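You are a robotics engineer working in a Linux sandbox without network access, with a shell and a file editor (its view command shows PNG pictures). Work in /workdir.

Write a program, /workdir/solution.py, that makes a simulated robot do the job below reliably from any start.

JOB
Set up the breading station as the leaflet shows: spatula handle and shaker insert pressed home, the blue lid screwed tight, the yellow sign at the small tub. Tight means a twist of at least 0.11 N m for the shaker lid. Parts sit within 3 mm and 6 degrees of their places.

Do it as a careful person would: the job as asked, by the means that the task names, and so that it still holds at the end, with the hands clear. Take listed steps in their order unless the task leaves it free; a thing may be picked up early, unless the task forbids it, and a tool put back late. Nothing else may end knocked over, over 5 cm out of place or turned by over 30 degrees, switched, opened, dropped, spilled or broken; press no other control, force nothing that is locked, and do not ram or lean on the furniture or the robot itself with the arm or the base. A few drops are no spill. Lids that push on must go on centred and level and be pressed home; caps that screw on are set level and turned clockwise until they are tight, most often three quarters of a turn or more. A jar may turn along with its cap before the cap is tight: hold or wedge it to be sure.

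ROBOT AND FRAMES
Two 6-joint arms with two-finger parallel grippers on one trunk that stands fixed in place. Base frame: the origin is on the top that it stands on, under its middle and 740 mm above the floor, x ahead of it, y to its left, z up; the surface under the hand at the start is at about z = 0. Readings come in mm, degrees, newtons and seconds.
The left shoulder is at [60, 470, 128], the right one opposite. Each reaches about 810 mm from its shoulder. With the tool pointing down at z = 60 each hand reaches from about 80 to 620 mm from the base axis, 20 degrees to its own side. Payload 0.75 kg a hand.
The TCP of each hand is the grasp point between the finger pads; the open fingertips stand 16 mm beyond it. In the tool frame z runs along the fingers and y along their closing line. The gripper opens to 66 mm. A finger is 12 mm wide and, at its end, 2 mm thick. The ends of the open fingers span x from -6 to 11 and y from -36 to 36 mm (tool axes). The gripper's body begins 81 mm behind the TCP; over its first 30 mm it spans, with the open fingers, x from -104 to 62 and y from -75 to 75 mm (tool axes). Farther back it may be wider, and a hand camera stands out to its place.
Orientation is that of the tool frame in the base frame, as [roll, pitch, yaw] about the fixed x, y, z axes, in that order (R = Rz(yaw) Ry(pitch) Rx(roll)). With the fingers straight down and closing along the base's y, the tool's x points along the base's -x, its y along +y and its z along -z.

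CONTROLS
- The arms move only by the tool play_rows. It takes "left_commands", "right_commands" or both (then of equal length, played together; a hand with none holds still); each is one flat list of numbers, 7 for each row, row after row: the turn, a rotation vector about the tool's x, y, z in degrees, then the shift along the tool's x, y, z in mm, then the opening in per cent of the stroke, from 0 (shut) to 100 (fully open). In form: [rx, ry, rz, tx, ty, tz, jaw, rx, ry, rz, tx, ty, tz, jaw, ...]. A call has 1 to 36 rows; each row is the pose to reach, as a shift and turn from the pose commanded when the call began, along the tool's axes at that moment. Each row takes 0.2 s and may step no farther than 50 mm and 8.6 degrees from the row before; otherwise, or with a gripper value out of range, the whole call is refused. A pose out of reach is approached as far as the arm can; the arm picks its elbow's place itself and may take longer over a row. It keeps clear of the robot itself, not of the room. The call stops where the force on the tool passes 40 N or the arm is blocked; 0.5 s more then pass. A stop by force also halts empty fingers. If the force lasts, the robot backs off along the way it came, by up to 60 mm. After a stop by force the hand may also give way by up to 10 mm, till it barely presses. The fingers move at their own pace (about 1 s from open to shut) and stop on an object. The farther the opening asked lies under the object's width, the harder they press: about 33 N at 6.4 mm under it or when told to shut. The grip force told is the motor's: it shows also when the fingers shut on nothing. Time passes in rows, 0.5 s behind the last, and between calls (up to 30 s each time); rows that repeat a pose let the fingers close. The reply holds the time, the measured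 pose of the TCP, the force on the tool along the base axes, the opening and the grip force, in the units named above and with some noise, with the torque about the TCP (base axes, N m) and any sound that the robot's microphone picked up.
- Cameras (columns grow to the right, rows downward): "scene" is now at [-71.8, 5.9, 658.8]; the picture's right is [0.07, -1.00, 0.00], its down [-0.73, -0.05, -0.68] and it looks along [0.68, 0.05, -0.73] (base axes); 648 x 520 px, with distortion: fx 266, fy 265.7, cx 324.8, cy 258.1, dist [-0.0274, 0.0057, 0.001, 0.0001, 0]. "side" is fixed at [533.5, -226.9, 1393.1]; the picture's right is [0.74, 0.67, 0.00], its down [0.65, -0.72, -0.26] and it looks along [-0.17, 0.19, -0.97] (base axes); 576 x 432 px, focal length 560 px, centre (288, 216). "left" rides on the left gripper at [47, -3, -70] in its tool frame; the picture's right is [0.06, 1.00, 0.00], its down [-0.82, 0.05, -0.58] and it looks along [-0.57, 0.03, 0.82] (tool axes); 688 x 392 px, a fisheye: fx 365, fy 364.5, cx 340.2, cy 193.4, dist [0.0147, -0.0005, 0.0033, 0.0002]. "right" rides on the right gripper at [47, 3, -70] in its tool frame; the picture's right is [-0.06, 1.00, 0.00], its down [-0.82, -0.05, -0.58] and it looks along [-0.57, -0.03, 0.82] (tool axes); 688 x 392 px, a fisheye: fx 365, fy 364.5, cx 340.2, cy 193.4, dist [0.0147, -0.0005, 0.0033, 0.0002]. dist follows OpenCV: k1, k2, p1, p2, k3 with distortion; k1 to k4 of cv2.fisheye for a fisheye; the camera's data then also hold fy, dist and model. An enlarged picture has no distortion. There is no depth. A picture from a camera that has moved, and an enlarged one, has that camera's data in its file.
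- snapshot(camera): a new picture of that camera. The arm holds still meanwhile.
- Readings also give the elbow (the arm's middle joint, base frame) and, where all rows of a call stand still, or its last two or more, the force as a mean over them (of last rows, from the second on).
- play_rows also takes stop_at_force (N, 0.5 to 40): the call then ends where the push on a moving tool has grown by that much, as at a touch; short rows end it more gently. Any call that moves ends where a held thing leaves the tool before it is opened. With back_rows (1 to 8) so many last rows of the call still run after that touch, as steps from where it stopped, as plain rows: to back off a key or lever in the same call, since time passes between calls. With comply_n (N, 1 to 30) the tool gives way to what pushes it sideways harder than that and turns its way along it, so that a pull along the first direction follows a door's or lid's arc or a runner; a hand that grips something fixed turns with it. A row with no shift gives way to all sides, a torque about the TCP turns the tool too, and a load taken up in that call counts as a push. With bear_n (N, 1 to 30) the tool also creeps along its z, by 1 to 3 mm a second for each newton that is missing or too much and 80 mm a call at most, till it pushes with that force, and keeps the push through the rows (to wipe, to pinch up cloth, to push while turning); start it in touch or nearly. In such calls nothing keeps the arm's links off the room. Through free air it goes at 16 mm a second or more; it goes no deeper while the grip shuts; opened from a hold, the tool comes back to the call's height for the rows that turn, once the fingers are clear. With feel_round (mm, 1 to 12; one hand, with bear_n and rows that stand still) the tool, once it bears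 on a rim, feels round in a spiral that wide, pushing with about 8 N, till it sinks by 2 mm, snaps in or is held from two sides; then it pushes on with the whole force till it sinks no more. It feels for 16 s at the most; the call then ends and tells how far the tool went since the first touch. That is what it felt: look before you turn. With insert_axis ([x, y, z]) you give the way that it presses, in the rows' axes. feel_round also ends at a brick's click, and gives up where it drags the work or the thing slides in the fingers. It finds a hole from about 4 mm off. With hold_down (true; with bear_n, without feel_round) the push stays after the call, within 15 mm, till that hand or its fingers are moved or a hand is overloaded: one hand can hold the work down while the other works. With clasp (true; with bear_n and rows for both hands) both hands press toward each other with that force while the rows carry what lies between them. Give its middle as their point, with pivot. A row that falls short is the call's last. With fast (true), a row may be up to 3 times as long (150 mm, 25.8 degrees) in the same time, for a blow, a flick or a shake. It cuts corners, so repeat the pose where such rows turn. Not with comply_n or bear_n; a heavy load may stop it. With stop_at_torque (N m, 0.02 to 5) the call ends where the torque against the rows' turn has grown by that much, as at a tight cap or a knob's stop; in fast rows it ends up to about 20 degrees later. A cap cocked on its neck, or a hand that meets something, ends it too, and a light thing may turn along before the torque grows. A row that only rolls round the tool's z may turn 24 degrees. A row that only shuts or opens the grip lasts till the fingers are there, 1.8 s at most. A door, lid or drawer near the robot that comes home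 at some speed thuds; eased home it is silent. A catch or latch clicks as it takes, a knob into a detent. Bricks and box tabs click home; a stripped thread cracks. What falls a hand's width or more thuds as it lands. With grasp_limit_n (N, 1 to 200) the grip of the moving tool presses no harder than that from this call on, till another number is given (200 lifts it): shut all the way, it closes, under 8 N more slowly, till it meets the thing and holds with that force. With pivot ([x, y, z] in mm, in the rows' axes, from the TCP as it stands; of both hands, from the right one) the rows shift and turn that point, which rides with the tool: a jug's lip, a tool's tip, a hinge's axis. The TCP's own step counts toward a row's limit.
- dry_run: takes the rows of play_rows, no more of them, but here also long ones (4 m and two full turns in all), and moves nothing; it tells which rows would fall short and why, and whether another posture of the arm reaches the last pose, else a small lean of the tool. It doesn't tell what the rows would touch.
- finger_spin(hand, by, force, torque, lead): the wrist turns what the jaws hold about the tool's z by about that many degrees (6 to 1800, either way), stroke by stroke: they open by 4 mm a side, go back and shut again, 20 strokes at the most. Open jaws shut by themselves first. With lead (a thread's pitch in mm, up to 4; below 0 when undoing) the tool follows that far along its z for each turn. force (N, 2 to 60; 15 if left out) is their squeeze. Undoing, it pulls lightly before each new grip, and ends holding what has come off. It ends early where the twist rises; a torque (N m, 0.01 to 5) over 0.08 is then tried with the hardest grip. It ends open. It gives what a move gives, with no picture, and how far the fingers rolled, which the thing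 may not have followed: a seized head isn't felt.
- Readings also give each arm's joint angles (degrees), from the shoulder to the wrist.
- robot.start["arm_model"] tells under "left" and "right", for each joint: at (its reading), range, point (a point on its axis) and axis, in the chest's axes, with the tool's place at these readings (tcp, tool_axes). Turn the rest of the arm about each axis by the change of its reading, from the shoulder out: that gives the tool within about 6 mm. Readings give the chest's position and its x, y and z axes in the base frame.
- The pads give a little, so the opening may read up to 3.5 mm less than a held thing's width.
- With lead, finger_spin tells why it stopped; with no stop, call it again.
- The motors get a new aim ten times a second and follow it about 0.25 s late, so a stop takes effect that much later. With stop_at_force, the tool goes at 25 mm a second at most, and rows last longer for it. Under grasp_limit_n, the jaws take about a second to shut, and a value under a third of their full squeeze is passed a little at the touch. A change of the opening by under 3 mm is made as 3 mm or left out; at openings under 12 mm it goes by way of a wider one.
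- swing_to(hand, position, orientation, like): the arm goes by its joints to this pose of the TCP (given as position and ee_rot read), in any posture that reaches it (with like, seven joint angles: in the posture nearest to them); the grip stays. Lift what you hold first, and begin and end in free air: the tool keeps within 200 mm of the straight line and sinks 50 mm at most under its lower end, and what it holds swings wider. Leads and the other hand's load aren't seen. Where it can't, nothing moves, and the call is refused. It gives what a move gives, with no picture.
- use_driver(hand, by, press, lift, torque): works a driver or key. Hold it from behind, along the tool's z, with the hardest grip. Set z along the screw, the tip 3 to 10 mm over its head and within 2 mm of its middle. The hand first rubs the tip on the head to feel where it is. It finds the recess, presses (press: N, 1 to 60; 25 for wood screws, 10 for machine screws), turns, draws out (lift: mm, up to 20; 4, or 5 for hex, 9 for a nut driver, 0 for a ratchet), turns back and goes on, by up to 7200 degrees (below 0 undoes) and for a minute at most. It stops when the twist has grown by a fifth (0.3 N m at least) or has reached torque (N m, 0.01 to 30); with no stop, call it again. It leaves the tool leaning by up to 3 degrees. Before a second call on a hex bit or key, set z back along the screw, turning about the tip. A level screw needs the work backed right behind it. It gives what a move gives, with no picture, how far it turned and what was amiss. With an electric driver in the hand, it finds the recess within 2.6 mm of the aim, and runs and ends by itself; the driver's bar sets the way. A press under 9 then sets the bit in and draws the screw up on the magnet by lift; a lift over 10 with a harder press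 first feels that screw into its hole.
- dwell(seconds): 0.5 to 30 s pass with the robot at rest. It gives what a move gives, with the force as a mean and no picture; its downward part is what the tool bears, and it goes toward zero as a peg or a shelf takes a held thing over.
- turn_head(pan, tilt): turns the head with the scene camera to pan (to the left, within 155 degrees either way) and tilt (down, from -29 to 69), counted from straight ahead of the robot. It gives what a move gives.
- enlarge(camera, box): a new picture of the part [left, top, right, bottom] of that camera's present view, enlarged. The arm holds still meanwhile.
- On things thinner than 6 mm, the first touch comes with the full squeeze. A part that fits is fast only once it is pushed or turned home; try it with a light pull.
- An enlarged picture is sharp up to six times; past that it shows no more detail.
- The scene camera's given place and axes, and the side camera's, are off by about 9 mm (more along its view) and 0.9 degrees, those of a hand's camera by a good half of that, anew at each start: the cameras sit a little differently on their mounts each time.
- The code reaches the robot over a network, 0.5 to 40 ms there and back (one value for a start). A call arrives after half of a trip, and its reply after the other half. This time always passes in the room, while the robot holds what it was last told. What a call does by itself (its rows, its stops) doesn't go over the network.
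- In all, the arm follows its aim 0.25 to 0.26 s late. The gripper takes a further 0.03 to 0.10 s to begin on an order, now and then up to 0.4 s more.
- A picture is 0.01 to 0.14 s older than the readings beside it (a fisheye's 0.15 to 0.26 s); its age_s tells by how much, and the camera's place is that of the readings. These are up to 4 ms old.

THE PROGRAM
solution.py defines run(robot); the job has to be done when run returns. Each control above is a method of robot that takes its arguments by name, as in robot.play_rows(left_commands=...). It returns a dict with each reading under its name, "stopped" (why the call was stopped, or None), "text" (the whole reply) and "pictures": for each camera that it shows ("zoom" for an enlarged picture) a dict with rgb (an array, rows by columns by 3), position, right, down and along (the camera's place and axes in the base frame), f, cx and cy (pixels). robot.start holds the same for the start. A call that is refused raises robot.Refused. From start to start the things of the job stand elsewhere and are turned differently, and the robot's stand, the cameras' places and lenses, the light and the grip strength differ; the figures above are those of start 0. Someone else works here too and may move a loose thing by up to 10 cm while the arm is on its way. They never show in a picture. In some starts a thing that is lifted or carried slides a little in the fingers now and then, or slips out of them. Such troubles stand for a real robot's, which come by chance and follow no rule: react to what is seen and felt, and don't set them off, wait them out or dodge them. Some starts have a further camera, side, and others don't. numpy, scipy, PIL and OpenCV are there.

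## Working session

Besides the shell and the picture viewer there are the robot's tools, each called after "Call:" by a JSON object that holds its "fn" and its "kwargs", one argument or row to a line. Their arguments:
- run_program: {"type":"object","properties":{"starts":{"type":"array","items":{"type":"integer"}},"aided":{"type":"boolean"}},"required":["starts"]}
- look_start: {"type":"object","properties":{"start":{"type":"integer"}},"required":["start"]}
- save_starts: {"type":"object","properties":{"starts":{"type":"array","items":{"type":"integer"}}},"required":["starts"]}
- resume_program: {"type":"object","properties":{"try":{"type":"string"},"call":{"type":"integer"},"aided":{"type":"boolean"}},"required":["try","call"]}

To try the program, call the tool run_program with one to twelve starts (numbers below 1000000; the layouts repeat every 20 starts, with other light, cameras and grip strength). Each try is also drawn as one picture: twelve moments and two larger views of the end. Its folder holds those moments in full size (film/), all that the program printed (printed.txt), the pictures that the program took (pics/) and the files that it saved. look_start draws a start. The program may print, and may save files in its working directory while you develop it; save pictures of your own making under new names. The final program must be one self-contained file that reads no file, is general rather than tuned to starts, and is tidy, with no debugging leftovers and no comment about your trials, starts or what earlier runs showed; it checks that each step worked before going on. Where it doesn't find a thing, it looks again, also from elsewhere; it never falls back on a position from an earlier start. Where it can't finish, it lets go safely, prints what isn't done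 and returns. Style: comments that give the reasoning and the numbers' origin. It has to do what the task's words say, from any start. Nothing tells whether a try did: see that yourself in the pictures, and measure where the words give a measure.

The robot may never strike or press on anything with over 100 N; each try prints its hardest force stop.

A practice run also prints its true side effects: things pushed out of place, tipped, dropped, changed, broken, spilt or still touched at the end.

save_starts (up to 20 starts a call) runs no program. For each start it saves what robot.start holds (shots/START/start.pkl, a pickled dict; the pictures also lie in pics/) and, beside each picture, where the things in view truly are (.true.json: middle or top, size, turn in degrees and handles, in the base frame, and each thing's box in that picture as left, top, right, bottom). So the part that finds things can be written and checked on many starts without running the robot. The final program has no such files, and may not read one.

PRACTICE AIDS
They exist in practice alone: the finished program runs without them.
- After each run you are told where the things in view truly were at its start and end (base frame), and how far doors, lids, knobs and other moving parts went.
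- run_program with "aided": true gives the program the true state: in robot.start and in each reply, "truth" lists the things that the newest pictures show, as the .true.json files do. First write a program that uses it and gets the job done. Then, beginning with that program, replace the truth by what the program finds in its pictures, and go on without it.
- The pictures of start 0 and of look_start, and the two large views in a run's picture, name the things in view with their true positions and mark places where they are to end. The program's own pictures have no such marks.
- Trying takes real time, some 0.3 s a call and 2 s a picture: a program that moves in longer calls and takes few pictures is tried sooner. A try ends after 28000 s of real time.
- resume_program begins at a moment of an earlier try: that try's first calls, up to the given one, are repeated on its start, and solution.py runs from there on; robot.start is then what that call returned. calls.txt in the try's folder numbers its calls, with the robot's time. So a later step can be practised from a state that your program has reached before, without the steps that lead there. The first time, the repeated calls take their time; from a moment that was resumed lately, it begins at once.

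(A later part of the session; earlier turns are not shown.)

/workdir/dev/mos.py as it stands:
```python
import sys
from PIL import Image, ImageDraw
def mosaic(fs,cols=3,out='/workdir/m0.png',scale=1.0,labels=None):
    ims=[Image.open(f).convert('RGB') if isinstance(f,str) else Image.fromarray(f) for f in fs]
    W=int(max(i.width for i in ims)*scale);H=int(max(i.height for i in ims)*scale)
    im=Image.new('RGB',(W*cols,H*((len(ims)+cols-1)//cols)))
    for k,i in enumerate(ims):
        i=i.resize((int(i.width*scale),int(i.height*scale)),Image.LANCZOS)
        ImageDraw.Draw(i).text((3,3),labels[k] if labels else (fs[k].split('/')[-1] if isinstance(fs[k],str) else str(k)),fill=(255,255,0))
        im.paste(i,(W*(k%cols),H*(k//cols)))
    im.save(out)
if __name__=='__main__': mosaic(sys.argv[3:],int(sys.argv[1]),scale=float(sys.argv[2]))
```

```bash
cd /workdir && sed -n 1,165p runs/029_start7003/log.txt | cut -c1-170 | grep -vE " lag | route " | head -120
```

```text
   0.8   0.1          #1 play_rows l 1  F[-6.8, 9.6, -7.2] T[-0.04, -0.01, 0.0] w66.0  
   4.9   0.2          #2 play_rows l 17  F[3.0, 2.8, 5.5] T[-0.1, 0.05, 0.13] w66.0  
   5.8   0.2          #3 play_rows r 2  F[5.7, 9.1, 5.6] T[0.12, -0.07, -0.02] w66.0  
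  10.3   0.3          #4 play_rows r 19  F[4.2, -3.3, 5.4] T[0.01, 0.09, -0.14] w66.0  
  11.4   0.3          #5 turn_head r 0 {'pan': 5, 'tilt': 58} F[3.4, -2.1, 4.9] T[-0.04, 0.1, -0.13] w66.0  
  12.5   0.4    picture 1 scene f 280
  12.5   0.5    picture 2 scene f 280
  12.5   2.6       seek board [328. 122.   0.] -89 0.77 -> 0.63
  12.5   2.7       seek board [316. 111.   0.] -80 0.70 -> 0.65
  12.5   2.8       seek board [442. -61.   0.] -93 0.69 -> 0.35
  12.5   2.9       seek board [385. -61.   0.] 89 0.68 -> 0.39
  12.5   3.0    picture 3 scene f 1074
  12.5   3.5       board: q 0.89 n 260 sur 0 step [-0.1 -0.   0.1] [-0.  0. -0.]
  12.5   3.5    enter board [313.1 117.3   0. ] -90.2
  12.5   3.6    picture 4 scene f 280
  12.5   4.0       seek leaflet [559. 114.   0.] -90 0.78 -> 0.86
  12.5   4.1       seek leaflet [537. 137.   0.] -104 0.76 -> 0.87
  12.5   4.3       seek leaflet [514. 114.   0.] -83 0.69 -> 0.86
  12.5   4.4       seek leaflet [537. 227.   0.] -97 0.64 -> 0.46
  12.5   4.5    picture 5 scene f 714
  12.5   5.2       leaflet: q 0.79 n 260 sur 0 step [ 0.5  0.2 -0.4] [ 0.1 -0.   0.2]
  12.5   5.2    enter leaflet [563.8 112.6  -0. ] -87.9
  12.5   5.3    picture 6 scene f 280
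  12.5   8.0       seek utensil tray [ 304. -209.    0.] -78 0.98 -> 0.73
  12.5   8.2       seek utensil tray [ 304. -209.    0.] 102 0.94 -> 0.65
  12.5   8.3       seek utensil tray [ 304. -221.    0.] 94 0.90 -> 0.65
  12.5   8.5       seek utensil tray [ 326. -209.    0.] 98 0.81 -> 0.65
  12.5   8.6       seek utensil tray [ 315. -221.    0.] -90 0.80 -> 0.72
  12.5   8.7    picture 7 scene f 955
  12.5   9.0       utensil tray 0: 0.79 0.97
  12.5   9.2       utensil tray 0: 0.79 0.97
  12.5   9.4       utensil tray 180: 0.63 0.00
  12.5   9.6       utensil tray 180: 0.66 0.00
  12.5   9.8       tub tray 0: 0.68 0.00
  12.5  10.0       tub tray 0: 0.65 0.00
  12.5  10.2       tub tray 180: 0.76 0.00
  12.5  10.3       tub tray 180: 0.71 0.00
  12.5  10.4       utensil tray: q 0.80 n 260 sur 0 step [-0.3  0.2  0.6] [-0.   0.1 -0. ]
  12.5  10.4    enter utensil tray [ 305.4 -211.7    0. ] -80.9
  12.5  10.8       seek sifter [ 385. -150.    4.] 11 0.90 -> 0.80
  12.5  10.9       seek sifter [ 385. -138.    4.] 16 0.89 -> 0.79
  12.5  11.0       seek sifter [ 397. -144.    4.] 5 0.84 -> 0.80
  12.5  11.1       sifter: q 0.81 n 260 sur 0 step [-1.5  0.5  1.9] [0.1 0.2 0. ]
  12.5  11.1    enter sifter [ 383.2 -152.5    4.2] -81.0
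  12.5  11.5       seek shaker [ 262. -153.    4.] 12 0.70 -> 0.72
  12.5  11.6       seek shaker [ 259. -149.    4.] 0 0.68 -> 0.73
  12.5  11.8       seek shaker [ 259. -149.    4.] 24 0.65 -> 0.65
  12.5  11.8       shaker: q 0.74 n 260 sur 0 step [ 0.8 -0.4 -1.3] [-0.1 -0.   0.6]
  12.5  11.8    enter shaker [ 260.6 -151.6    3.9] -80.8
  12.5  11.9       seek lid [ 200. -269.    4.] 0 0.76 -> 0.93
  12.5  11.9       lid: q 0.94 n 122 sur 0 step [ 0.1 -0.  -0.2] [ 0.2  0.1 -0. ]
  12.5  11.9    enter lid [ 200.  -267.9    4. ] -80.9
  12.5  12.1       seek insert [ 179. -171.    4.] 0 0.71 -> 0.77
  12.5  12.1       insert: q 0.79 n 155 sur 0 step [-1.8  1.2  4.2] [ 0.  -0.4 -0.1]
  12.5  12.1    enter insert [ 177.9 -169.3    4.1] -81.0
  12.5  12.2       spatula head: q 0.85 n 118 sur 0 step [0.7 0.4 0. ] [-0.1  0.4  0.4]
  12.5  12.4       spatula handle: q 0.89 n 85 sur 1 step [ 0.  -0.3  0. ] [-1.   1.   0.6]
  12.5  12.5    picture 8 scene f 280
  12.5  15.0       seek tub tray [326. 480.   0.] -94 0.97 -> 0.63
  12.5  15.2       seek tub tray [337. 480.   0.] -102 0.88 -> 0.63
  12.5  15.4       seek tub tray [326. 491.   0.] -86 0.86 -> 0.64
  12.5  15.5       seek tub tray [326. 480.   0.] 86 0.80 -> 0.55
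  12.5  15.7       seek tub tray [337. 468.   0.] -110 0.77 -> 0.63
  12.5  15.7    picture 9 scene f 990
  12.5  16.1       tub tray 0: 0.67 0.76
  12.5  16.3       tub tray 0: 0.67 0.76
  12.5  16.6       tub tray 180: 0.56 0.00
  12.5  16.8       tub tray 180: 0.57 0.00
  12.5  16.8       tub tray: q 0.67 n 260 sur 0 step [-0.5 -0.6  0.8] [-0.  0.  0.]
  12.5  16.8    enter tub tray [326.3 473.6   0. ] -94.7
  12.5  17.4       seek large tub [211. 415.   4.] 85 0.55 -> 0.44
  12.5  17.6       seek large tub [205. 415.   4.] 0 0.54 -> 0.45
  12.5  17.7       seek large tub [205. 402.   4.] 81 0.51 -> 0.41
  12.5  18.1       seek small tub [255. 402.   4.] 84 0.56 -> 0.31
  12.5  18.2       seek small tub [261. 402.   4.] 0 0.54 -> 0.32
  12.5  18.3       seek small tub [199. 408.   4.] 84 0.54 -> 0.40
  12.5  18.4       yellow sign: q 0.85 n 74 sur 3 step [-0.4  2.9  0.4] [-0.7  0.3 -0.2]
  12.5  18.6       orange sign: q 0.89 n 71 sur 1 step [-0.5  1.3  0. ] [-0.7  0.2 -0.2]
  35.2  18.8          #16 play_rows l 17  F[3.8, -1.3, 5.6] T[0.11, 0.11, 0.12] w66.0  
  36.3  18.9    picture 10 left f 365
  36.3  19.3       left: q 0.95 n 253 sur 4 step [ 1.1  2.3 -1.8] [ 0.1  0.1 -0.8]
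  36.3  19.5       board: q 0.73 n 260 sur 2 step [12.7 10.6 -6.3] [0.3 1.2 2. ]
  36.3  19.6    picture 11 scene f 1507
  36.3  20.1       left: q 0.51 n 211 sur 6 step [-2.2 -1.6 -1.6] [ 0.3 -1.2 -0.3]
  36.3  20.1       STATE left sd [0.9 0.9 1.1 0.3 0.3 0.3] zeros [-0.7 -0.8  0.1  0.1 -0.7  1.6]; right sd [ 9.2 12.9  7.4  2.3  2.2  2.8] zeros [0. 0. 0. 0. 0. 0.]
  39.5  20.2          #20 play_rows l 6  F[-8.7, -1.4, -4.1] T[0.12, -0.06, 0.11] w66.0  
  40.5  20.3    picture 12 left f 365
  40.5  20.8       left: q 0.91 n 252 sur 1 step [0.1 0.  0. ] [ 0.   0.1 -0.4]
  40.5  21.1       board: q 0.65 n 260 sur 1 step [-1.5 -0.7 -1.3] [ 0.3  0.1 -0.1]
  40.5  21.1    picture 13 scene f 1625
  40.5  21.4       left: q 0.49 n 198 sur 12 step [-1.4  0.  -3.3] [-0.5 -0.1 -0.5]
  40.5  21.4       STATE left sd [0.7 0.9 0.9 0.2 0.2 0.2] zeros [-0.6  0.   0.1 -0.1 -1.2  2.2]; right sd [ 8.9 12.6  7.4  2.3  2.2  2.8] zeros [0. 0. 0. 0. 0. 0.]
  45.3  21.6          #24 play_rows l 14  F[5.1, 0.5, 4.6] T[-0.1, -0.1, -0.14] w66.0  
  46.3  21.6    picture 14 left f 365
  46.3  22.0       left: q 0.93 n 251 sur 0 step [-0.2  0.1  0.1] [ 0.   0.2 -0.1]
  46.3  22.2       tub tray: q 0.84 n 260 sur 4 step [-0.1  3.6  0. ] [ 0.2 -0.3  0.1]
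  46.3  22.2    picture 15 scene f 1624
  46.3  22.4       left: q 0.51 n 113 sur 4 step [1.2 0.2 0.3] [0.1 0.3 0.2]
  46.3  22.5       STATE left sd [0.9 1.  0.8 0.2 0.2 0.2] zeros [-0.6  0.1  0.1 -0.3 -1.2  2.3]; right sd [ 8.8 12.5  7.4  2.3  2.2  2.8] zeros [0. 0. 0. 0. 0. 0.]
  50.1  22.6          #28 play_rows l 11  F[-1.0, -1.0, -5.2] T[0.03, 0.11, -0.08] w66.0  
  54.8  23.0          #29 play_rows r 18  F[-2.7, -7.3, -4.7] T[-0.11, 0.07, 0.12] w66.0  
  55.8  23.1    picture 16 right f 365
  55.8  23.7       right: q 0.95 n 236 sur 6 step [5.1 6.6 0.8] [ 0.5 -0.1 -0.2]
  55.8  23.9       board: q 0.75 n 260 sur 1 step [-1.  -1.6 -5.5] [-1.2 -0.8  2.1]
  55.8  24.0    picture 17 scene f 1503
  55.8  24.3       right: q 0.44 n 103 sur 5 step [-1.5  2.  -2. ] [ 0.  -0.9 -0.2]
  55.8  24.3       STATE left sd [1.8 1.5 1.2 0.2 0.3 0.3] zeros [-0.4  0.1  0.1 -0.3 -1.2  2.3]; right sd [1.1 1.6 2.  0.4 0.3 0.3] zeros [-0.1 -0.3  0.1  0.9 -0.5  1.8]
  59.1  24.4          #33 play_rows r 6  F[-9.0, -5.2, -4.7] T[-0.09, -0.1, -0.15] w66.0  
  60.1  24.5    picture 18 right f 365
  60.1  24.9       right: q 0.89 n 236 sur 1 step [-0.   0.2  0.1] [ 0.3  0.1 -0.1]
  60.1  25.1       board: q 0.69 n 260 sur 2 step [-1.5  0.5  2.8] [-0.1  0.4  0.3]
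  60.1  25.1    picture 19 scene f 1644
  60.1  25.5       right: q 0.49 n 189 sur 6 step [0.9 0.8 0.2] [-0.7  0.5  0.8]
  60.1  25.5       STATE left sd [1.8 1.4 1.2 0.2 0.3 0.3] zeros [-0.4  0.1  0.1 -0.3 -1.2  2.3]; right sd [0.6 0.9 0.9 0.2 0.2 0.2] zeros [ 0.1 -0.2  0.1  0.6 -0.9  1.8]
  64.9  25.7          #37 play_rows r 14  F[5.8, 5.7, 2.7] T[0.15, 0.01, 0.08] w66.0  
  65.9  25.8    picture 20 right f 365
  65.9  26.1       right: q 0.95 n 236 sur 1 step [ 0.1 -0.2  0. ] [-0.  -0.3  0. ]
  65.9  26.3       utensil tray: q 0.80 n 260 sur 1 step [ 1.   0.3 -0.7] [-0.2  0.   0.2]
  65.9  26.4       sifter: q 0.79 n 260 sur 0 step [-0.5  0.2  0.1] [0.1 0.  0.1]
  65.9  26.4       shaker: q 0.63 n 260 sur 1 step [ 0.5  0.1 -0.5] [ 0.2 -0.1  0. ]
```

```bash
cd /workdir && sed -n 225,275p runs/029_start7019/log.txt | cut -c1-200; ls runs/029_start7003/over | head -30
```

```text
 115.9  44.2          #66 play_rows l 2  F[-4.3, 8.0, -1.8] T[0.04, 0.07, -0.19] w32.9  
 117.5  44.3          #67 play_rows l 5  F[-6.9, 11.1, -0.6] T[0.15, 0.1, -0.05] w32.9  
 117.5  44.3          lag [ 2.6  1.1  0.  -0.2  0.5  0.9]
 117.5  44.3       settle left [-2.7 -1.1 -0. ] turn [ 0.2 -0.5 -0.9]
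 118.7  44.3          #68 play_rows l 3  F[2.2, -2.3, 2.6] T[0.12, 0.09, -0.02] w32.9  
 118.7  44.3          nudge [-0.24 -0.03  0.05] went [ 0.12 -0.17 -0.1 ] rev [0 0 1]
 118.7  44.3       settle left [-1.8  0.2  0.6] turn [ 0.3 -0.5 -0.7]
 120.0  44.3          #69 play_rows l 4  F[4.4, -6.0, -2.5] T[-0.05, -0.01, 0.11] w32.9  
 120.0  44.4          nudge [-0.11 -0.18  0.19] went [0.1  0.04 0.05] rev [0 1 1]
 120.0  44.4       settle left [-0.3 -0.   1. ] turn [ 0.1 -0.7 -0.5]
 121.4  44.4          #70 play_rows l 2  F[4.1, -4.5, -0.5] T[-0.08, 0.07, 0.17] w10.7  
 121.4  44.4    gripped spatula head: 10.7
 122.7  44.4          #71 play_rows r 2  F[-1.8, 0.0, 1.2] T[-0.06, -0.11, -0.04] w32.6  
 124.1  44.4          #72 play_rows r 4  F[6.3, 6.7, -0.4] T[0.07, -0.05, -0.03] w32.6  
 124.1  44.4          lag [ 1.5  1.8  1.2  0.4 -0.2 -0.2]
 124.1  44.6       route right via 0 margin 15; ends 27 40 None top [382. 278.]
 129.7  44.7          #73 play_rows r 24  F[0.3, 0.3, -3.8] T[0.01, -0.13, 0.09] w65.5  
 129.7  44.7          lag [-0.   2.9 -1.9  0.5  0.6  0.1]
 130.7  44.7          #74 play_rows r 2  F[0.8, 0.1, -4.9] T[-0.02, -0.14, 0.12] w65.5  
 130.7  44.7          lag [ 0.6 -1.6  3.2 -0.2 -0.5 -0. ]
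 130.7  47.7       route left via 0 margin 15; ends 37 22 spatula head top [457. 142.]
 137.0  47.8          #75 play_rows l 13  F[12.3, -4.5, -1.0] T[0.14, -0.04, 0.12] w10.7  
 137.0  47.8          lag [ 1.1 -1.9  0.8  0.4 -0.3 -0.5]
 137.0  48.1       route right via 1 margin 15; ends 40 40 None top [530. 317.]
 142.7  48.2          #76 play_rows r 24  F[-10.3, -7.7, -1.2] T[-0.17, 0.05, -0.01] w65.5  
 142.7  48.2          lag [-1.7  1.9 -2.6 -0.   0.1  0.2]
 144.1  48.2          #77 play_rows r 4  F[-9.5, -8.7, 0.9] T[-0.12, 0.05, -0.07] w65.5  
 144.1  48.2          lag [-0.6 -0.1  2.5  0.  -0.1  0. ]
 145.2  48.3    picture 33 right f 365
 145.2  48.7       board: q 0.16 n 260 sur 8 step [2.2 2.6 4.8] [ 0.6 -0.1 -0.5]
 145.2  48.7    picture 34 scene f 1789
 145.2  48.8       board: q 0.08 n 260 sur 0 step [0. 0. 0.] [-0. -0.  0.]
 145.2  49.4       spatula head: q 0.80 n 260 sur 1 step [ 1.1  0.7 -0. ] [ 0.5 -0.8 -0.9]
 145.2  49.5    picture 35 left f 365
 145.2  49.8       board: q 0.12 n 260 sur 2 step [ 1.   0.9 -1.2] [ 0.1 -0.2 -0. ]
 145.2  50.0       spatula head: q 0.75 n 247 sur 1 step [ 0.2 -0.3 -0.3] [ 0.  -0.   0.4]
 145.2  50.1    picture 36 right f 1073
 145.2  50.5       board: q 0.18 n 129 sur 1 step [-1.  -0.8 -1.7] [-0.2  0.   0.2]
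 145.2  50.7       spatula head: q 0.64 n 260 sur 2 step [-2.2  0.9  1.7] [0.1 0.1 0.1]
 145.2  50.7       STATE spatula head vs board sd [0.45 0.71 0.63 0.28 0.23 0.22]; slid [-0.2 -0.9 -0.9  0.2 -0.6  1. ]
 145.2  50.8    picture 37 scene f 1164
 145.2  51.1       board: q 0.16 n 260 sur 6 step [-9.6  8.2 -0. ] [ 0.   0.  -4.3]
 145.2  51.2    picture 38 scene f 817
 145.2  51.6       board: q 0.79 n 260 sur 3 step [-38.1  52.3  -0. ] [-0.   0.  -0.7]
 145.2  51.6    tracked board [-38.1  52.3  -0.7]
 145.2  51.6    picture 39 scene f 1789
 145.2  51.6       board: q 0.86 n 225 sur 1 step [ 0.2  0.1 -0.1] [-0.1  0.   0.1]
 145.2  52.1       spatula head: q 0.79 n 260 sur 0 step [ 0.3  0.3 -0.4] [-0.   0.  -0.5]
 145.2  52.1    picture 40 left f 365
 145.2  52.5       board: q 0.73 n 260 sur 2 step [ 0.4 -0.8 -0.1] [-0.1 -0.2 -0. ]
 145.2  52.8       spatula head: q 0.75 n 247 sur 1 step [-0.1 -0.1  0. ] [ 0.  -0.1  0.5]
001_scene.jpg
002_scene.jpg
003_scene.jpg
004_scene.jpg
005_scene.jpg
006_scene.jpg
007_scene.jpg
008_scene.jpg
009_scene.jpg
010_left.jpg
011_scene.jpg
012_left.jpg
013_scene.jpg
014_left.jpg
015_scene.jpg
016_right.jpg
017_scene.jpg
018_right.jpg
019_scene.jpg
020_right.jpg
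021_scene.jpg
022_scene.jpg
023_scene.jpg
024_scene.jpg
025_scene.jpg
026_scene.jpg
027_left.jpg
028_left.jpg
029_scene.jpg
030_left.jpg
```

```bash
cd /workdir && ls runs/029_start7003/raw | sed -n 1,60p | tr '\n' ' '; python3 dev/mos.py 2 1.0 runs/029_start7003/raw/009_scene.jpg runs/029_start7003/raw/014_left.jpg runs/029_start7003/raw/008_scene.jpg runs/029_start7010/raw/009_scene.jpg
```

```text
001_scene.jpg 002_scene.jpg 003_scene.jpg 004_scene.jpg 005_scene.jpg 006_scene.jpg 007_scene.jpg 008_scene.jpg 009_scene.jpg 010_left.jpg 011_scene.jpg 012_left.jpg 013_scene.jpg 014_left.jpg 015_scene.jpg 016_right.jpg 017_scene.jpg 018_right.jpg 019_scene.jpg 020_right.jpg 021_scene.jpg 022_scene.jpg 023_scene.jpg 024_scene.jpg 025_scene.jpg 026_scene.jpg 027_left.jpg 028_left.jpg 029_scene.jpg 030_left.jpg 031_left.jpg 032_scene.jpg 033_left.jpg 034_left.jpg 035_scene.jpg 036_left.jpg 037_left.jpg 038_scene.jpg 039_left.jpg 040_left.jpg 041_scene.jpg 042_left.jpg 043_left.jpg 044_scene.jpg 045_left.jpg 046_left.jpg 047_scene.jpg 048_left.jpg 049_left.jpg 050_scene.jpg 051_scene.jpg 052_scene.jpg 053_scene.jpg 054_scene.jpg 055_left.jpg 056_left.jpg 057_left.jpg 058_scene.jpg 059_left.jpg 060_left.jpg 
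```

View /workdir/m0.png

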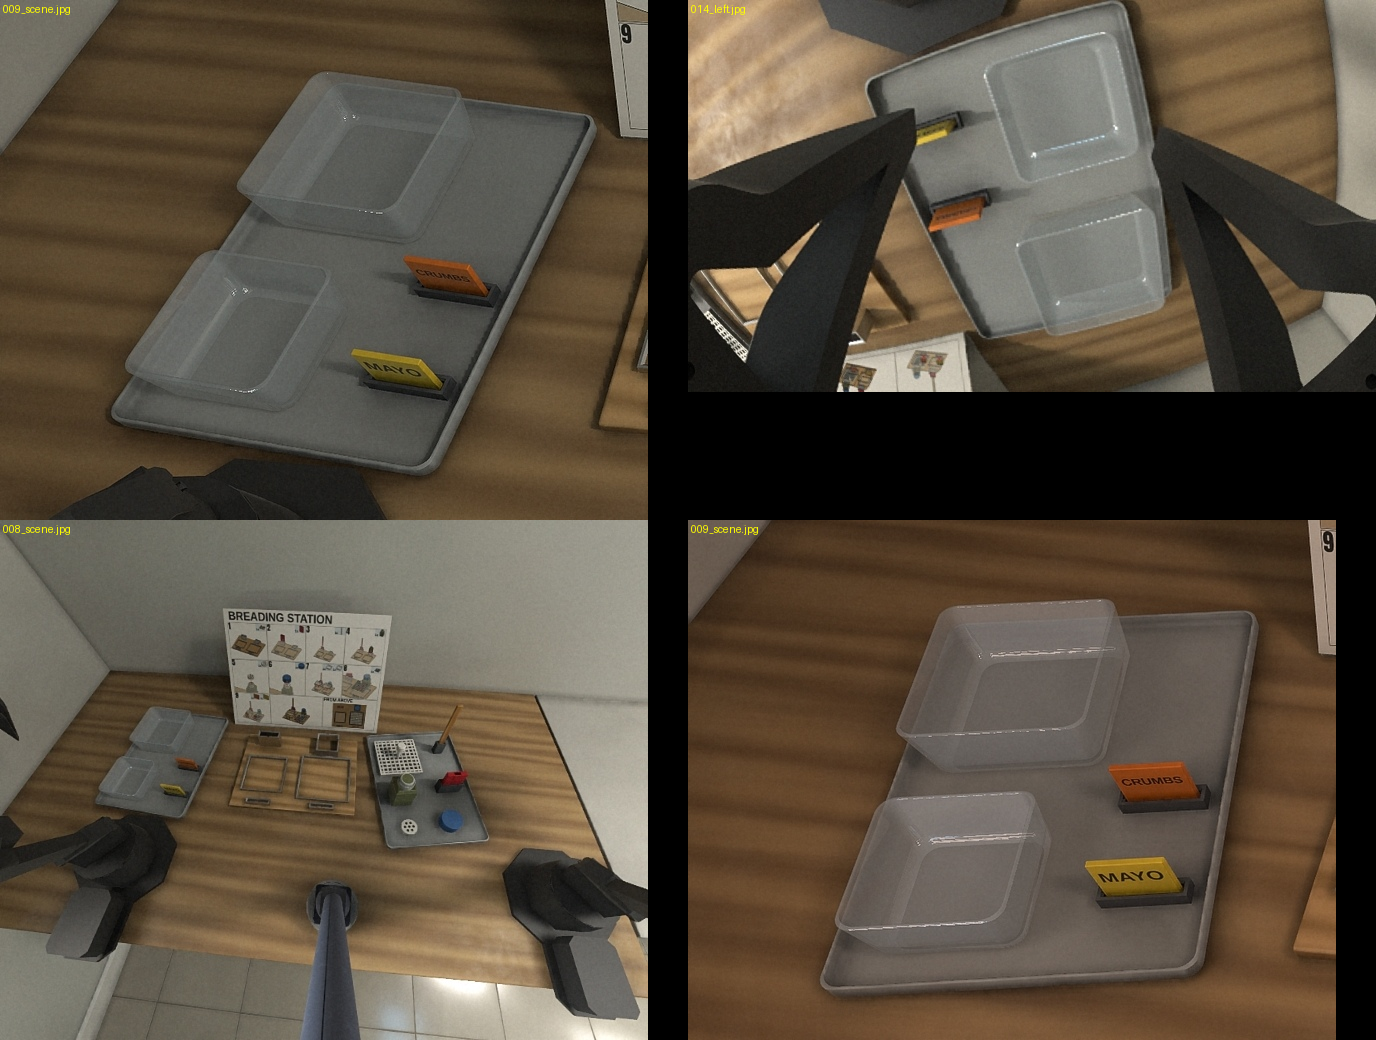

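```bash
cd /workdir && cat src/d_vision.py; cat dev/replay.py; grep -nE "TINTS|CARGO|STANDS|TRAY_FLOOR|def tray|def tub" src/c_models.py
```

```text
# ---------------------------------------------------------------------------------------------
# Vision: a shape's edges are laid over a picture and moved till they lie on the picture's edges.
# ---------------------------------------------------------------------------------------------

class Lens:
    def __init__(self, data):
        axes = np.c_[data["right"], data["down"], data["along"]]
        self.stated = pose(data["position"], Rotation.from_matrix(axes).as_matrix())
        self.focal = np.array([data["f"], data.get("fy", data["f"])])
        self.centre = np.array([data["cx"], data["cy"]]) - 0.5  # array indices count from a pixel's middle
        self.model, self.dist = data.get("model"), data.get("dist")
        self.size = np.array(data["rgb"].shape[1::-1])

    def project(self, points):
        """Pixels of points given in the camera's axes."""
        x, y, z = points[..., 0], points[..., 1], points[..., 2]
        if self.model == "fisheye":
            radius = np.sqrt(x * x + y * y) + 1e-9
            angle = np.arctan2(radius, z)
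            square = np.minimum(angle * angle, 2.0)
            k = [float(v) for v in self.dist]
            scale = angle * (1 + square * (k[0] + square * (k[1] + square * (k[2] + square * k[3])))) / radius
            x, y = x * scale, y * scale
        else:
            z = np.maximum(z, 1.0)
            x, y = x / z, y / z
            if self.model == "radial":
                k1, k2, p1, p2 = (float(v) for v in self.dist[:4])
                square = x * x + y * y
                scale = 1 + square * (k1 + square * k2)
                x, y = (x * scale + 2 * p1 * x * y + p2 * (square + 2 * x * x),
                        y * scale + 2 * p2 * x * y + p1 * (square + 2 * y * y))
        return np.stack([x * float(self.focal[0]) + float(self.centre[0]), y * float(self.focal[1]) + float(self.centre[1])], -1)

    def inside(self, pixels, margin=3):
        return ((pixels >= margin) & (pixels <= self.size - 1 - margin)).all(-1)


class Picture(Lens):
    BINS = 8  # directions in which edges are told apart

    def __init__(self, data):
        super().__init__(data)
        self.rgb = data["rgb"]  #DBG
        # Logarithms make an edge equally strong in light and in shade; the offset keeps the grain of dark parts down.
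        red, green, blue = cv2.split(np.log(cv2.GaussianBlur(data["rgb"].astype(np.float32), (0, 0), 0.9) + 25))
        self.colour = cv2.merge([(red + green + blue) / 3, 1.2 * (red - green), 1.2 * ((red + green) / 2 - blue)])
        self.slopes = [cv2.Sobel(self.colour, cv2.CV_32F, *order, scale=0.125) for order in ((1, 0), (0, 1))]
        self.grain = max(float(np.median(np.linalg.norm(self.slopes[0][::3, ::3], axis=2))), 0.002)
        self.maps = {}

    def likeness(self, strength):
        """0 to 1: how far a colour slope stands out of the grain."""
        return strength ** 2 / (strength ** 2 + (3 * self.grain + 0.004) ** 2)

    def edge_map(self, cell):
        """For each direction, how much of an edge lies within about one cell (a power of two, in pixels)."""
        if cell not in self.maps:
            if cell == 1:
                dx, dy = self.slopes
                xx, xy, yy = (cv2.transform(a * b, np.ones((1, 3), np.float32)) for a, b in ((dx, dx), (dx, dy), (dy, dy)))
                layers = []
                for k in range(self.BINS):
                    angle = 2 * np.pi * k / self.BINS
                    lead = (xx - yy) * float(np.cos(angle)) + xy * float(2 * np.sin(angle))
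                    aligned = np.maximum(lead, 0) / (xx + yy + 1e-9)
                    layers.append((self.likeness(np.sqrt(xx + yy)) * aligned ** 3 * 255).astype(np.uint8))
                peaks = np.array(layers)
            else:
                self.edge_map(cell // 2)
                finer = self.maps[cell // 2][0]
                finer = np.pad(finer, ((0, 0), (0, finer.shape[1] % 2), (0, finer.shape[2] % 2)))
                peaks = np.maximum(np.maximum(finer[:, ::2, ::2], finer[:, 1::2, ::2]),
                                   np.maximum(finer[:, ::2, 1::2], finer[:, 1::2, 1::2]))
            soft = np.array([cv2.GaussianBlur(layer, (3, 3), 0.7) for layer in peaks])
            # The border stands for all that lies outside the picture: neither for nor against a match.
            self.maps[cell] = peaks, np.pad(soft, ((0, 0), (1, 1), (1, 1)), constant_values=int(soft.mean()) + 25)
        return self.maps[cell][1]

    def edginess(self, pixels, ways, cell):
        """0 to 1 for each pixel: whether an edge that runs its way lies within about one cell."""
        layers = self.edge_map(cell)
        _, rows, columns = layers.shape
        layer = np.rint(np.arctan2(ways[..., 0], -ways[..., 1]) * (self.BINS / np.pi)).astype(np.int32) % self.BINS
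        column = np.clip((pixels[..., 0] + 0.5) / cell + 1, 0, columns - 1).astype(np.int32)
        row = np.clip((pixels[..., 1] + 0.5) / cell + 1, 0, rows - 1).astype(np.int32)
        return layers.take((layer * rows + row) * columns + column) / np.float32(255)

    def sample(self, image, pixels):
        pixels = pixels.astype(np.float32)
        return cv2.remap(image, pixels[..., 0], pixels[..., 1], cv2.INTER_LINEAR, borderMode=cv2.BORDER_REPLICATE)

    def tinted(self, tint):
        """0 to 1 for each pixel: how near it is to a colour. Shade and glare change a colour's strength most."""
        whiten = np.linalg.inv(root_of(np.diag([0.09, 0.13]) ** 2 + 0.05 * np.outer(tint, tint)))
        off = cv2.transform(self.colour, np.c_[np.zeros(2), whiten, -whiten @ tint])
        return np.exp(-0.5 * (off[..., 0] ** 2 + off[..., 1] ** 2))

    def nearest_edges(self, pixels, normals, reach):
        """For each pixel, the offset along its normal of the best edge within reach, and that edge's likeness."""
        steps = np.arange(-np.ceil(reach) - 1, np.ceil(reach) + 1.1, 0.5)
        line = pixels[:, None] + steps[:, None] * normals[:, None]
        along = normals[:, None, ::-1] * [1, -1]
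        dx, dy = (sum(self.sample(slope, line + k * along) for k in (-2, 0, 2)) / 3 for slope in self.slopes)
        across = np.linalg.norm(dx * normals[:, None, :1] + dy * normals[:, None, 1:], axis=2)
        sideways = np.linalg.norm(dx * along[..., :1] + dy * along[..., 1:], axis=2)
        middle, before, after = across[:, 1:-1], across[:, :-2], across[:, 2:]
        peak = (middle >= before) & (middle > after) & (sideways[:, 1:-1] < 0.7 * middle)
        merit = peak * self.likeness(middle) * middle ** 0.4 * np.exp(-(steps[1:-1] / reach) ** 2 * 1.5)
        rows, best = np.arange(len(pixels)), merit.argmax(1)
        a, b, c = before[rows, best], middle[rows, best], after[rows, best]
        offsets = steps[1:-1][best] + 0.25 * np.clip((c - a) / np.maximum(2 * b - a - c, 1e-9), -1, 1)
        return offsets, peak[rows, best] * self.likeness(b)


def hidden(points, faces):
    """Which points (camera axes) lie behind one of the faces."""
    rays = unit(points).astype(np.float32)
    normal = unit(np.cross(faces[:, 2] - faces[:, 0], faces[:, 3] - faces[:, 1]))
    height = np.einsum("ij,ij->i", normal, faces[:, 0])
    # Only faces turned to the camera and near the points' line of sight can matter.
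    sight = unit(rays.mean(0))
    middles = unit(faces.mean(1))
    spans = np.arccos(np.clip(np.einsum("ijk,ik->ij", unit(faces), middles).min(1), -1, 1))
    near = np.arccos(np.clip(middles @ sight, -1, 1)) < spans + np.arccos(np.clip((rays @ sight).min(), -1, 1))
    keep = near & (height < 0)
    faces, normal, height = faces[keep], normal[keep].astype(np.float32), height[keep].astype(np.float32)
    # The point is brought 0.8 mm nearer, so that the faces it lies on do not hide it.
    behind = (points - 0.8 * rays).astype(np.float32) @ normal.T < height
    for k in range(4):
        behind &= rays @ np.cross(faces[:, k], faces[:, (k + 1) % 4]).T.astype(np.float32) <= 0
    return behind.any(1)


class Outline:
    """Points on those edges of a shape that a camera sees; poses are the shape's in the camera's axes."""

    def __init__(self, picture, shape, place, screens, count=260, margin=3):
        self.picture = picture
        ends = apply(place, shape.edges)
        facing = np.einsum("ijk,ik->ij", shape.normals @ place[:3, :3].T, unit(ends.mean(1))) < 0
        trust = np.where(facing.all(1), shape.trust[:, 1], shape.trust[:, 0]) * facing.any(1)
        # Candidates lie evenly along the edges, about a millimetre apart; they are thinned out in the picture.
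        length = np.linalg.norm(ends[:, 1] - ends[:, 0], axis=1) * (trust > 0)
        run = np.cumsum(length)
        marks = (np.arange(1200) + 0.5) * run[-1] / 1200
        edge = np.minimum(np.searchsorted(run, marks), len(run) - 1)
        share = 1 - (run[edge] - marks) / np.maximum(length[edge], 1e-9)
        way = shape.edges[edge, 1] - shape.edges[edge, 0]
        self.points, self.ways, self.trust = shape.edges[edge, 0] + way * share[:, None], unit(way), trust[edge]
        self.outward = unit(shape.normals[edge].sum(1))
        local = apply(place, self.points)
        pixels = picture.project(local)
        extent = np.linalg.norm(picture.project(apply(place, self.points + self.ways * 0.1)) - pixels, axis=1) * run[-1] / 120
        extent *= picture.inside(pixels, margin) & (local[:, 2] > 15)
        self.keep(self.spread(extent, 2 * count))
        if len(self.points):
            faces = screens if shape.milky else np.concatenate([apply(place, shape.faces), screens])
            self.keep(np.flatnonzero(~hidden(apply(place, self.points), faces)))
        self.keep(self.spread(np.full(len(self.points), 3.0), count))

    @staticmethod
    def spread(extent, count):
        """Indices of at most count points, at least 3 pixels apart."""
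        run = np.cumsum(extent)
        if not len(run) or run[-1] < 3:
            return np.zeros(0, int)
        return np.unique(np.searchsorted(run, np.arange(1.5, run[-1], max(3.0, run[-1] / count))))

    def keep(self, index):
        for name in ("points", "ways", "trust", "outward"):
            setattr(self, name, getattr(self, name)[index])

    def lay(self, place):
        """Pixels, their normals, and how far each moves along its normal per mm and degree of the shape."""
        local = apply(place, self.points)
        pixels = self.picture.project(local)
        slope = np.stack([self.picture.project(local + axis * 0.01) - pixels for axis in np.eye(3)], -1) * 100
        way = unit(np.einsum("ijk,ik->ij", slope, self.ways @ place[:3, :3].T))
        normals = way[:, ::-1] * [1, -1]
        pull = np.einsum("ij,ijk->ik", normals, slope)
        return pixels, normals, np.c_[pull, np.radians(np.cross(local - place[:3, 3], pull))]

    def weigh(self, place, covariance):
        """Points that alone fix some way of moving, like those on a slot's short ends, count for more."""
        moves = self.lay(place)[2] @ root_of(covariance)
        leverage = np.einsum("ij,ji->i", moves, np.linalg.solve((moves.T * self.trust) @ moves / len(moves) + np.eye(6), moves.T))
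        self.worth = self.trust * np.clip((leverage + 0.01) / (np.median(leverage) + 0.01), 0.5, 5.0) ** 0.8
        self.worth /= self.worth.sum()

    def scores(self, place, steps, cell):
        """How well the outline lies on the picture's edges after each of many steps."""
        both = (np.r_[self.points, self.points + self.ways] @ place[:3, :3].T).astype(np.float32)
        count, out = len(self.points), []
        for part in np.array_split(steps, len(steps) // 400 + 1):
            turns = Rotation.from_rotvec(part[:, 3:], degrees=True).as_matrix().astype(np.float32)
            pixels = self.picture.project(both @ turns.transpose(0, 2, 1) + (place[:3, 3] + part[:, None, :3]).astype(np.float32))
            out.append(self.picture.edginess(pixels[:, :count], pixels[:, count:] - pixels[:, :count], cell) @ self.worth)
        return np.concatenate(out)

    def slid_scores(self, place, shifts, cell, every=1):
        """The same for shifts alone, which is quicker, and from every so many points."""
        local = apply(place, self.points[::every])
        pixels, ahead = (self.picture.project(points.astype(np.float32) + shifts[:, None].astype(np.float32))
                         for points in (local, local + self.ways[::every] @ place[:3, :3].T))
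        return self.picture.edginess(pixels, ahead - pixels, cell) @ self.trust[::every] / self.trust[::every].sum()


def root_of(covariance):
    values, vectors = np.linalg.eigh(covariance)
    return vectors * np.sqrt(np.maximum(values, 1e-10))


def search(picture, shape, place, covariance, screens, keep, effort=6000):
    """Steps from the expected pose at which the shape may lie, best first.
    The ways in which the pose is uncertain are tried from coarse to fine."""
    outline = Outline(picture, shape, place, screens, count=160, margin=-20)
    if len(outline.points) < 12:
        return []
    outline.weigh(place, covariance)
    root = root_of(covariance)
    moves = outline.lay(place)[2] @ root
    _, spread, axes = np.linalg.svd(moves / np.sqrt(len(moves)), full_matrices=False)
    spread = np.maximum(spread, 1e-3)  # pixels per standard deviation
    if spread[0] < 1.2:
        return [np.zeros(6)]
    root = root @ axes.T
    cell = 1
    while cell < 16 and np.prod(np.maximum(5 * spread / cell, 1)) > effort:
        cell *= 2
    random = np.random.default_rng(0)
    count = int(np.clip(1.5 * np.prod(np.maximum(5 * spread / cell, 1)), 150, 5 * effort))
    tries = random.uniform(-1, 1, (count, 6)) * np.where(spread > cell / 4, 3.0, 0.0)
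    tries[0] = 0

    def best(tries, cell, number):
        score = outline.scores(place, tries @ root.T, cell) - 0.004 * (tries ** 2).sum(1)
        order, chosen = np.argsort(-score)[:600], []
        while len(order) and len(chosen) < number:
            chosen.append(order[0])
            order = order[np.linalg.norm((tries[order] - tries[order[0]]) * spread, axis=1) > cell + 0.5]
        return tries[chosen], score[chosen]

    tries, score = best(tries, cell, 30)
    for cell in [c for c in (16, 8, 4, 2, 1) if c <= cell] + [1]:
        jitter = random.normal(size=(len(tries), 50, 6)) * np.minimum(0.6 * cell / spread, 0.8)
        jitter[:, 0] = 0
        tries, score = best((tries[:, None] + jitter).reshape(-1, 6), cell, 10 + cell)
    return [root @ t for t, s in zip(tries[:keep], score[:keep]) if s > score[0] - 0.12]


class Match:
    """A shape drawn onto a picture's edges from a first guess (Gauss-Newton, held by the prior)."""

    def __init__(self, picture, shape, place, covariance, screens, step):
        prior = np.linalg.inv(covariance + 1e-8 * np.eye(6))
        self.step, self.quality, self.merit, self.count = step, 0.0, -1.0, 0
        for reaches in ((4.0, 3.0), (2.5, 2.0, 2.0)):
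            outline = Outline(picture, shape, moved(place, self.step), screens)
            if len(outline.points) < 12:
                return
            for reach in reaches:
                pixels, normals, moves = outline.lay(moved(place, self.step))
                offsets, likeness = picture.nearest_edges(pixels, normals, reach)
                # An edge is good to 0.4 pixel, the shapes to 0.15 mm; neighbours err alike, so all count as 40 at most.
                scatter = np.hypot(0.4, 0.15 * np.linalg.norm(moves[:, :3], axis=1))
                # The shape may be 0.35 mm thicker or thinner along each axis, which must not pass for distance or turn.
                swell = 0.35 * (moves[:, :3] @ moved(place, self.step)[:3, :3]) * outline.outward
                left = offsets
                for _ in range(4):
                    agree = 1 / (1 + (left / np.maximum(scatter, reach / 3)) ** 2) ** 2
                    weight = outline.trust * likeness * agree / scatter ** 2 * min(0.4, 40 / len(moves))
                    swelling = np.linalg.solve((swell.T * weight) @ swell + np.eye(3), swell.T * weight)
                    weighed = moves.T * weight - (moves.T * weight) @ swell @ swelling
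                    self.information, pull = weighed @ moves, weighed @ offsets
                    change = np.linalg.solve(self.information + prior, pull - prior @ self.step)
                    left = offsets - moves @ change
                    left = left - swell @ (swelling @ left)
                self.evidence = pull + self.information @ self.step
                self.step = self.step + change
        self.outline, self.offsets, self.weight = outline, left, weight
        fits = likeness * np.exp(-0.5 * (self.offsets / (scatter + 0.5)) ** 2)
        self.count = len(moves)
        outline.weigh(place, covariance)
        self.quality = float(fits @ outline.worth)
        self.surprise = float(self.step @ prior @ self.step)
        self.merit = self.quality - 0.004 * self.surprise


def match(picture, shape, place, covariance, screens, keep=4):
    """The best match of a shape near its expected pose, or None if too little of it is in view."""
    found = [Match(picture, shape, place, covariance, screens, step)
             for step in search(picture, shape, place, covariance, screens, keep)]
    best = max(found, key=lambda m: m.merit, default=None)
    return best if best is not None and best.merit > -1 else None
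# replays the pictures of a run offline: R=Run(name); job=R.job(); R.goto(job,k) makes picture k the next one
exec(open('/workdir/dev/lib.py').read()); exec(open('/workdir/dev/hooks.py').read()); os.makedirs('/tmp/w',exist_ok=True); os.chdir('/tmp/w')
LOG=[]; VERBOSE=[False]
def note(t):
    LOG.append(t)
    if VERBOSE[0]: print(t)
def checkpoint(*a,**k): pass
class Run:
    Refused=Exception
    def __init__(s,name):
        s.dir='/workdir/runs/'+name; s.log=calls(s.dir+'/calls.pkl'); s.pics=[]; last=s.log[0][2]; s.calls=0
        s.start=dict(s.log[0][2]); s.start['pictures']={c:dict(d,rgb=np.zeros((520,648,3) if c=='scene' else (392,688,3),np.uint8)) for c,d in s.start['pictures'].items()}
        files=sorted(glob.glob(s.dir+'/raw/*.jpg')); truth={}
        for i,(n,k,r) in enumerate(s.log[1:]):
            for t in r.get('truth',[]): truth={**truth,TRUE.get(t['name']):t}
            if n in('snapshot','enlarge'):
                if len(s.pics)<len(files): s.pics.append((k['camera'],list(r['pictures'].values())[0],last,files[len(s.pics)],truth,i+1))
            else: last=r
        s.first=int(files[0].split('/')[-1][:3]); s.next=0
    def data(s,k):
        cam,d,last,f,truth,_=s.pics[k]; return dict(d,rgb=np.ascontiguousarray(cv2.imread(f)[...,::-1]))
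    def snapshot(s,camera,box=None):
        assert s.pics[s.next][0]==camera,(s.next,camera,s.pics[s.next][0])
        d=s.data(s.next); Dev.truth=s.pics[s.next][4]; s.next+=1; return {'pictures':{camera:d,'zoom':d}}
    enlarge=snapshot
    def dwell(s,**k): return s.pics[min(s.next,len(s.pics)-1)][2]
    turn_head=dwell
    def job(s,cp=None):
        if cp: job=restore(s,f'{s.dir}/cp_{cp}.pkl')[0]; s.next=Dev.count-s.first+1
        else: job=Job(s); s.next=0
        return job
    def view(s,job,number):
        "picture by its logged number, with the arms as they were"
        s.next=number-s.first; cam,d=s.pics[s.next][:2]; job.cell.at_rest=False
        old=job.cell.box; job.cell.box=lambda *a:[0]*4
        job.cell.check_loads=lambda:None
        p=job.cell.picture(cam,None if d.get('model') else [0]); job.cell.box=old; return p
def follow(self,*a,**k): self.cell.at_rest=False
Arm.follow=follow; Mover.travel=lambda s,arm,j:follow(arm)
8:BOARD_TOP, TRAY_FLOOR, SIFTER_PLATE = 12.0, 4.0, 8.6
18:STANDS = {
61:    blocks = [block(241, 331, 0, TRAY_FLOOR)] + walls(rect(241, 331, 0), rect(241, 331, 14), 6)
63:        blocks += add_holder(shape, stand, TRAY_FLOOR, OUTLINE, FAINT, UNSEEN)
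131:    "board": make_board(), "leaflet": make_leaflet(), **{name: make_tray(stands) for name, stands in STANDS.items()},
137:CARGO = {"utensil tray": ["sifter", "shaker", "lid", "insert", "spatula head", "spatula handle"],
139:PARTS = list(itertools.chain(*CARGO.values()))
142:TINTS = {
```

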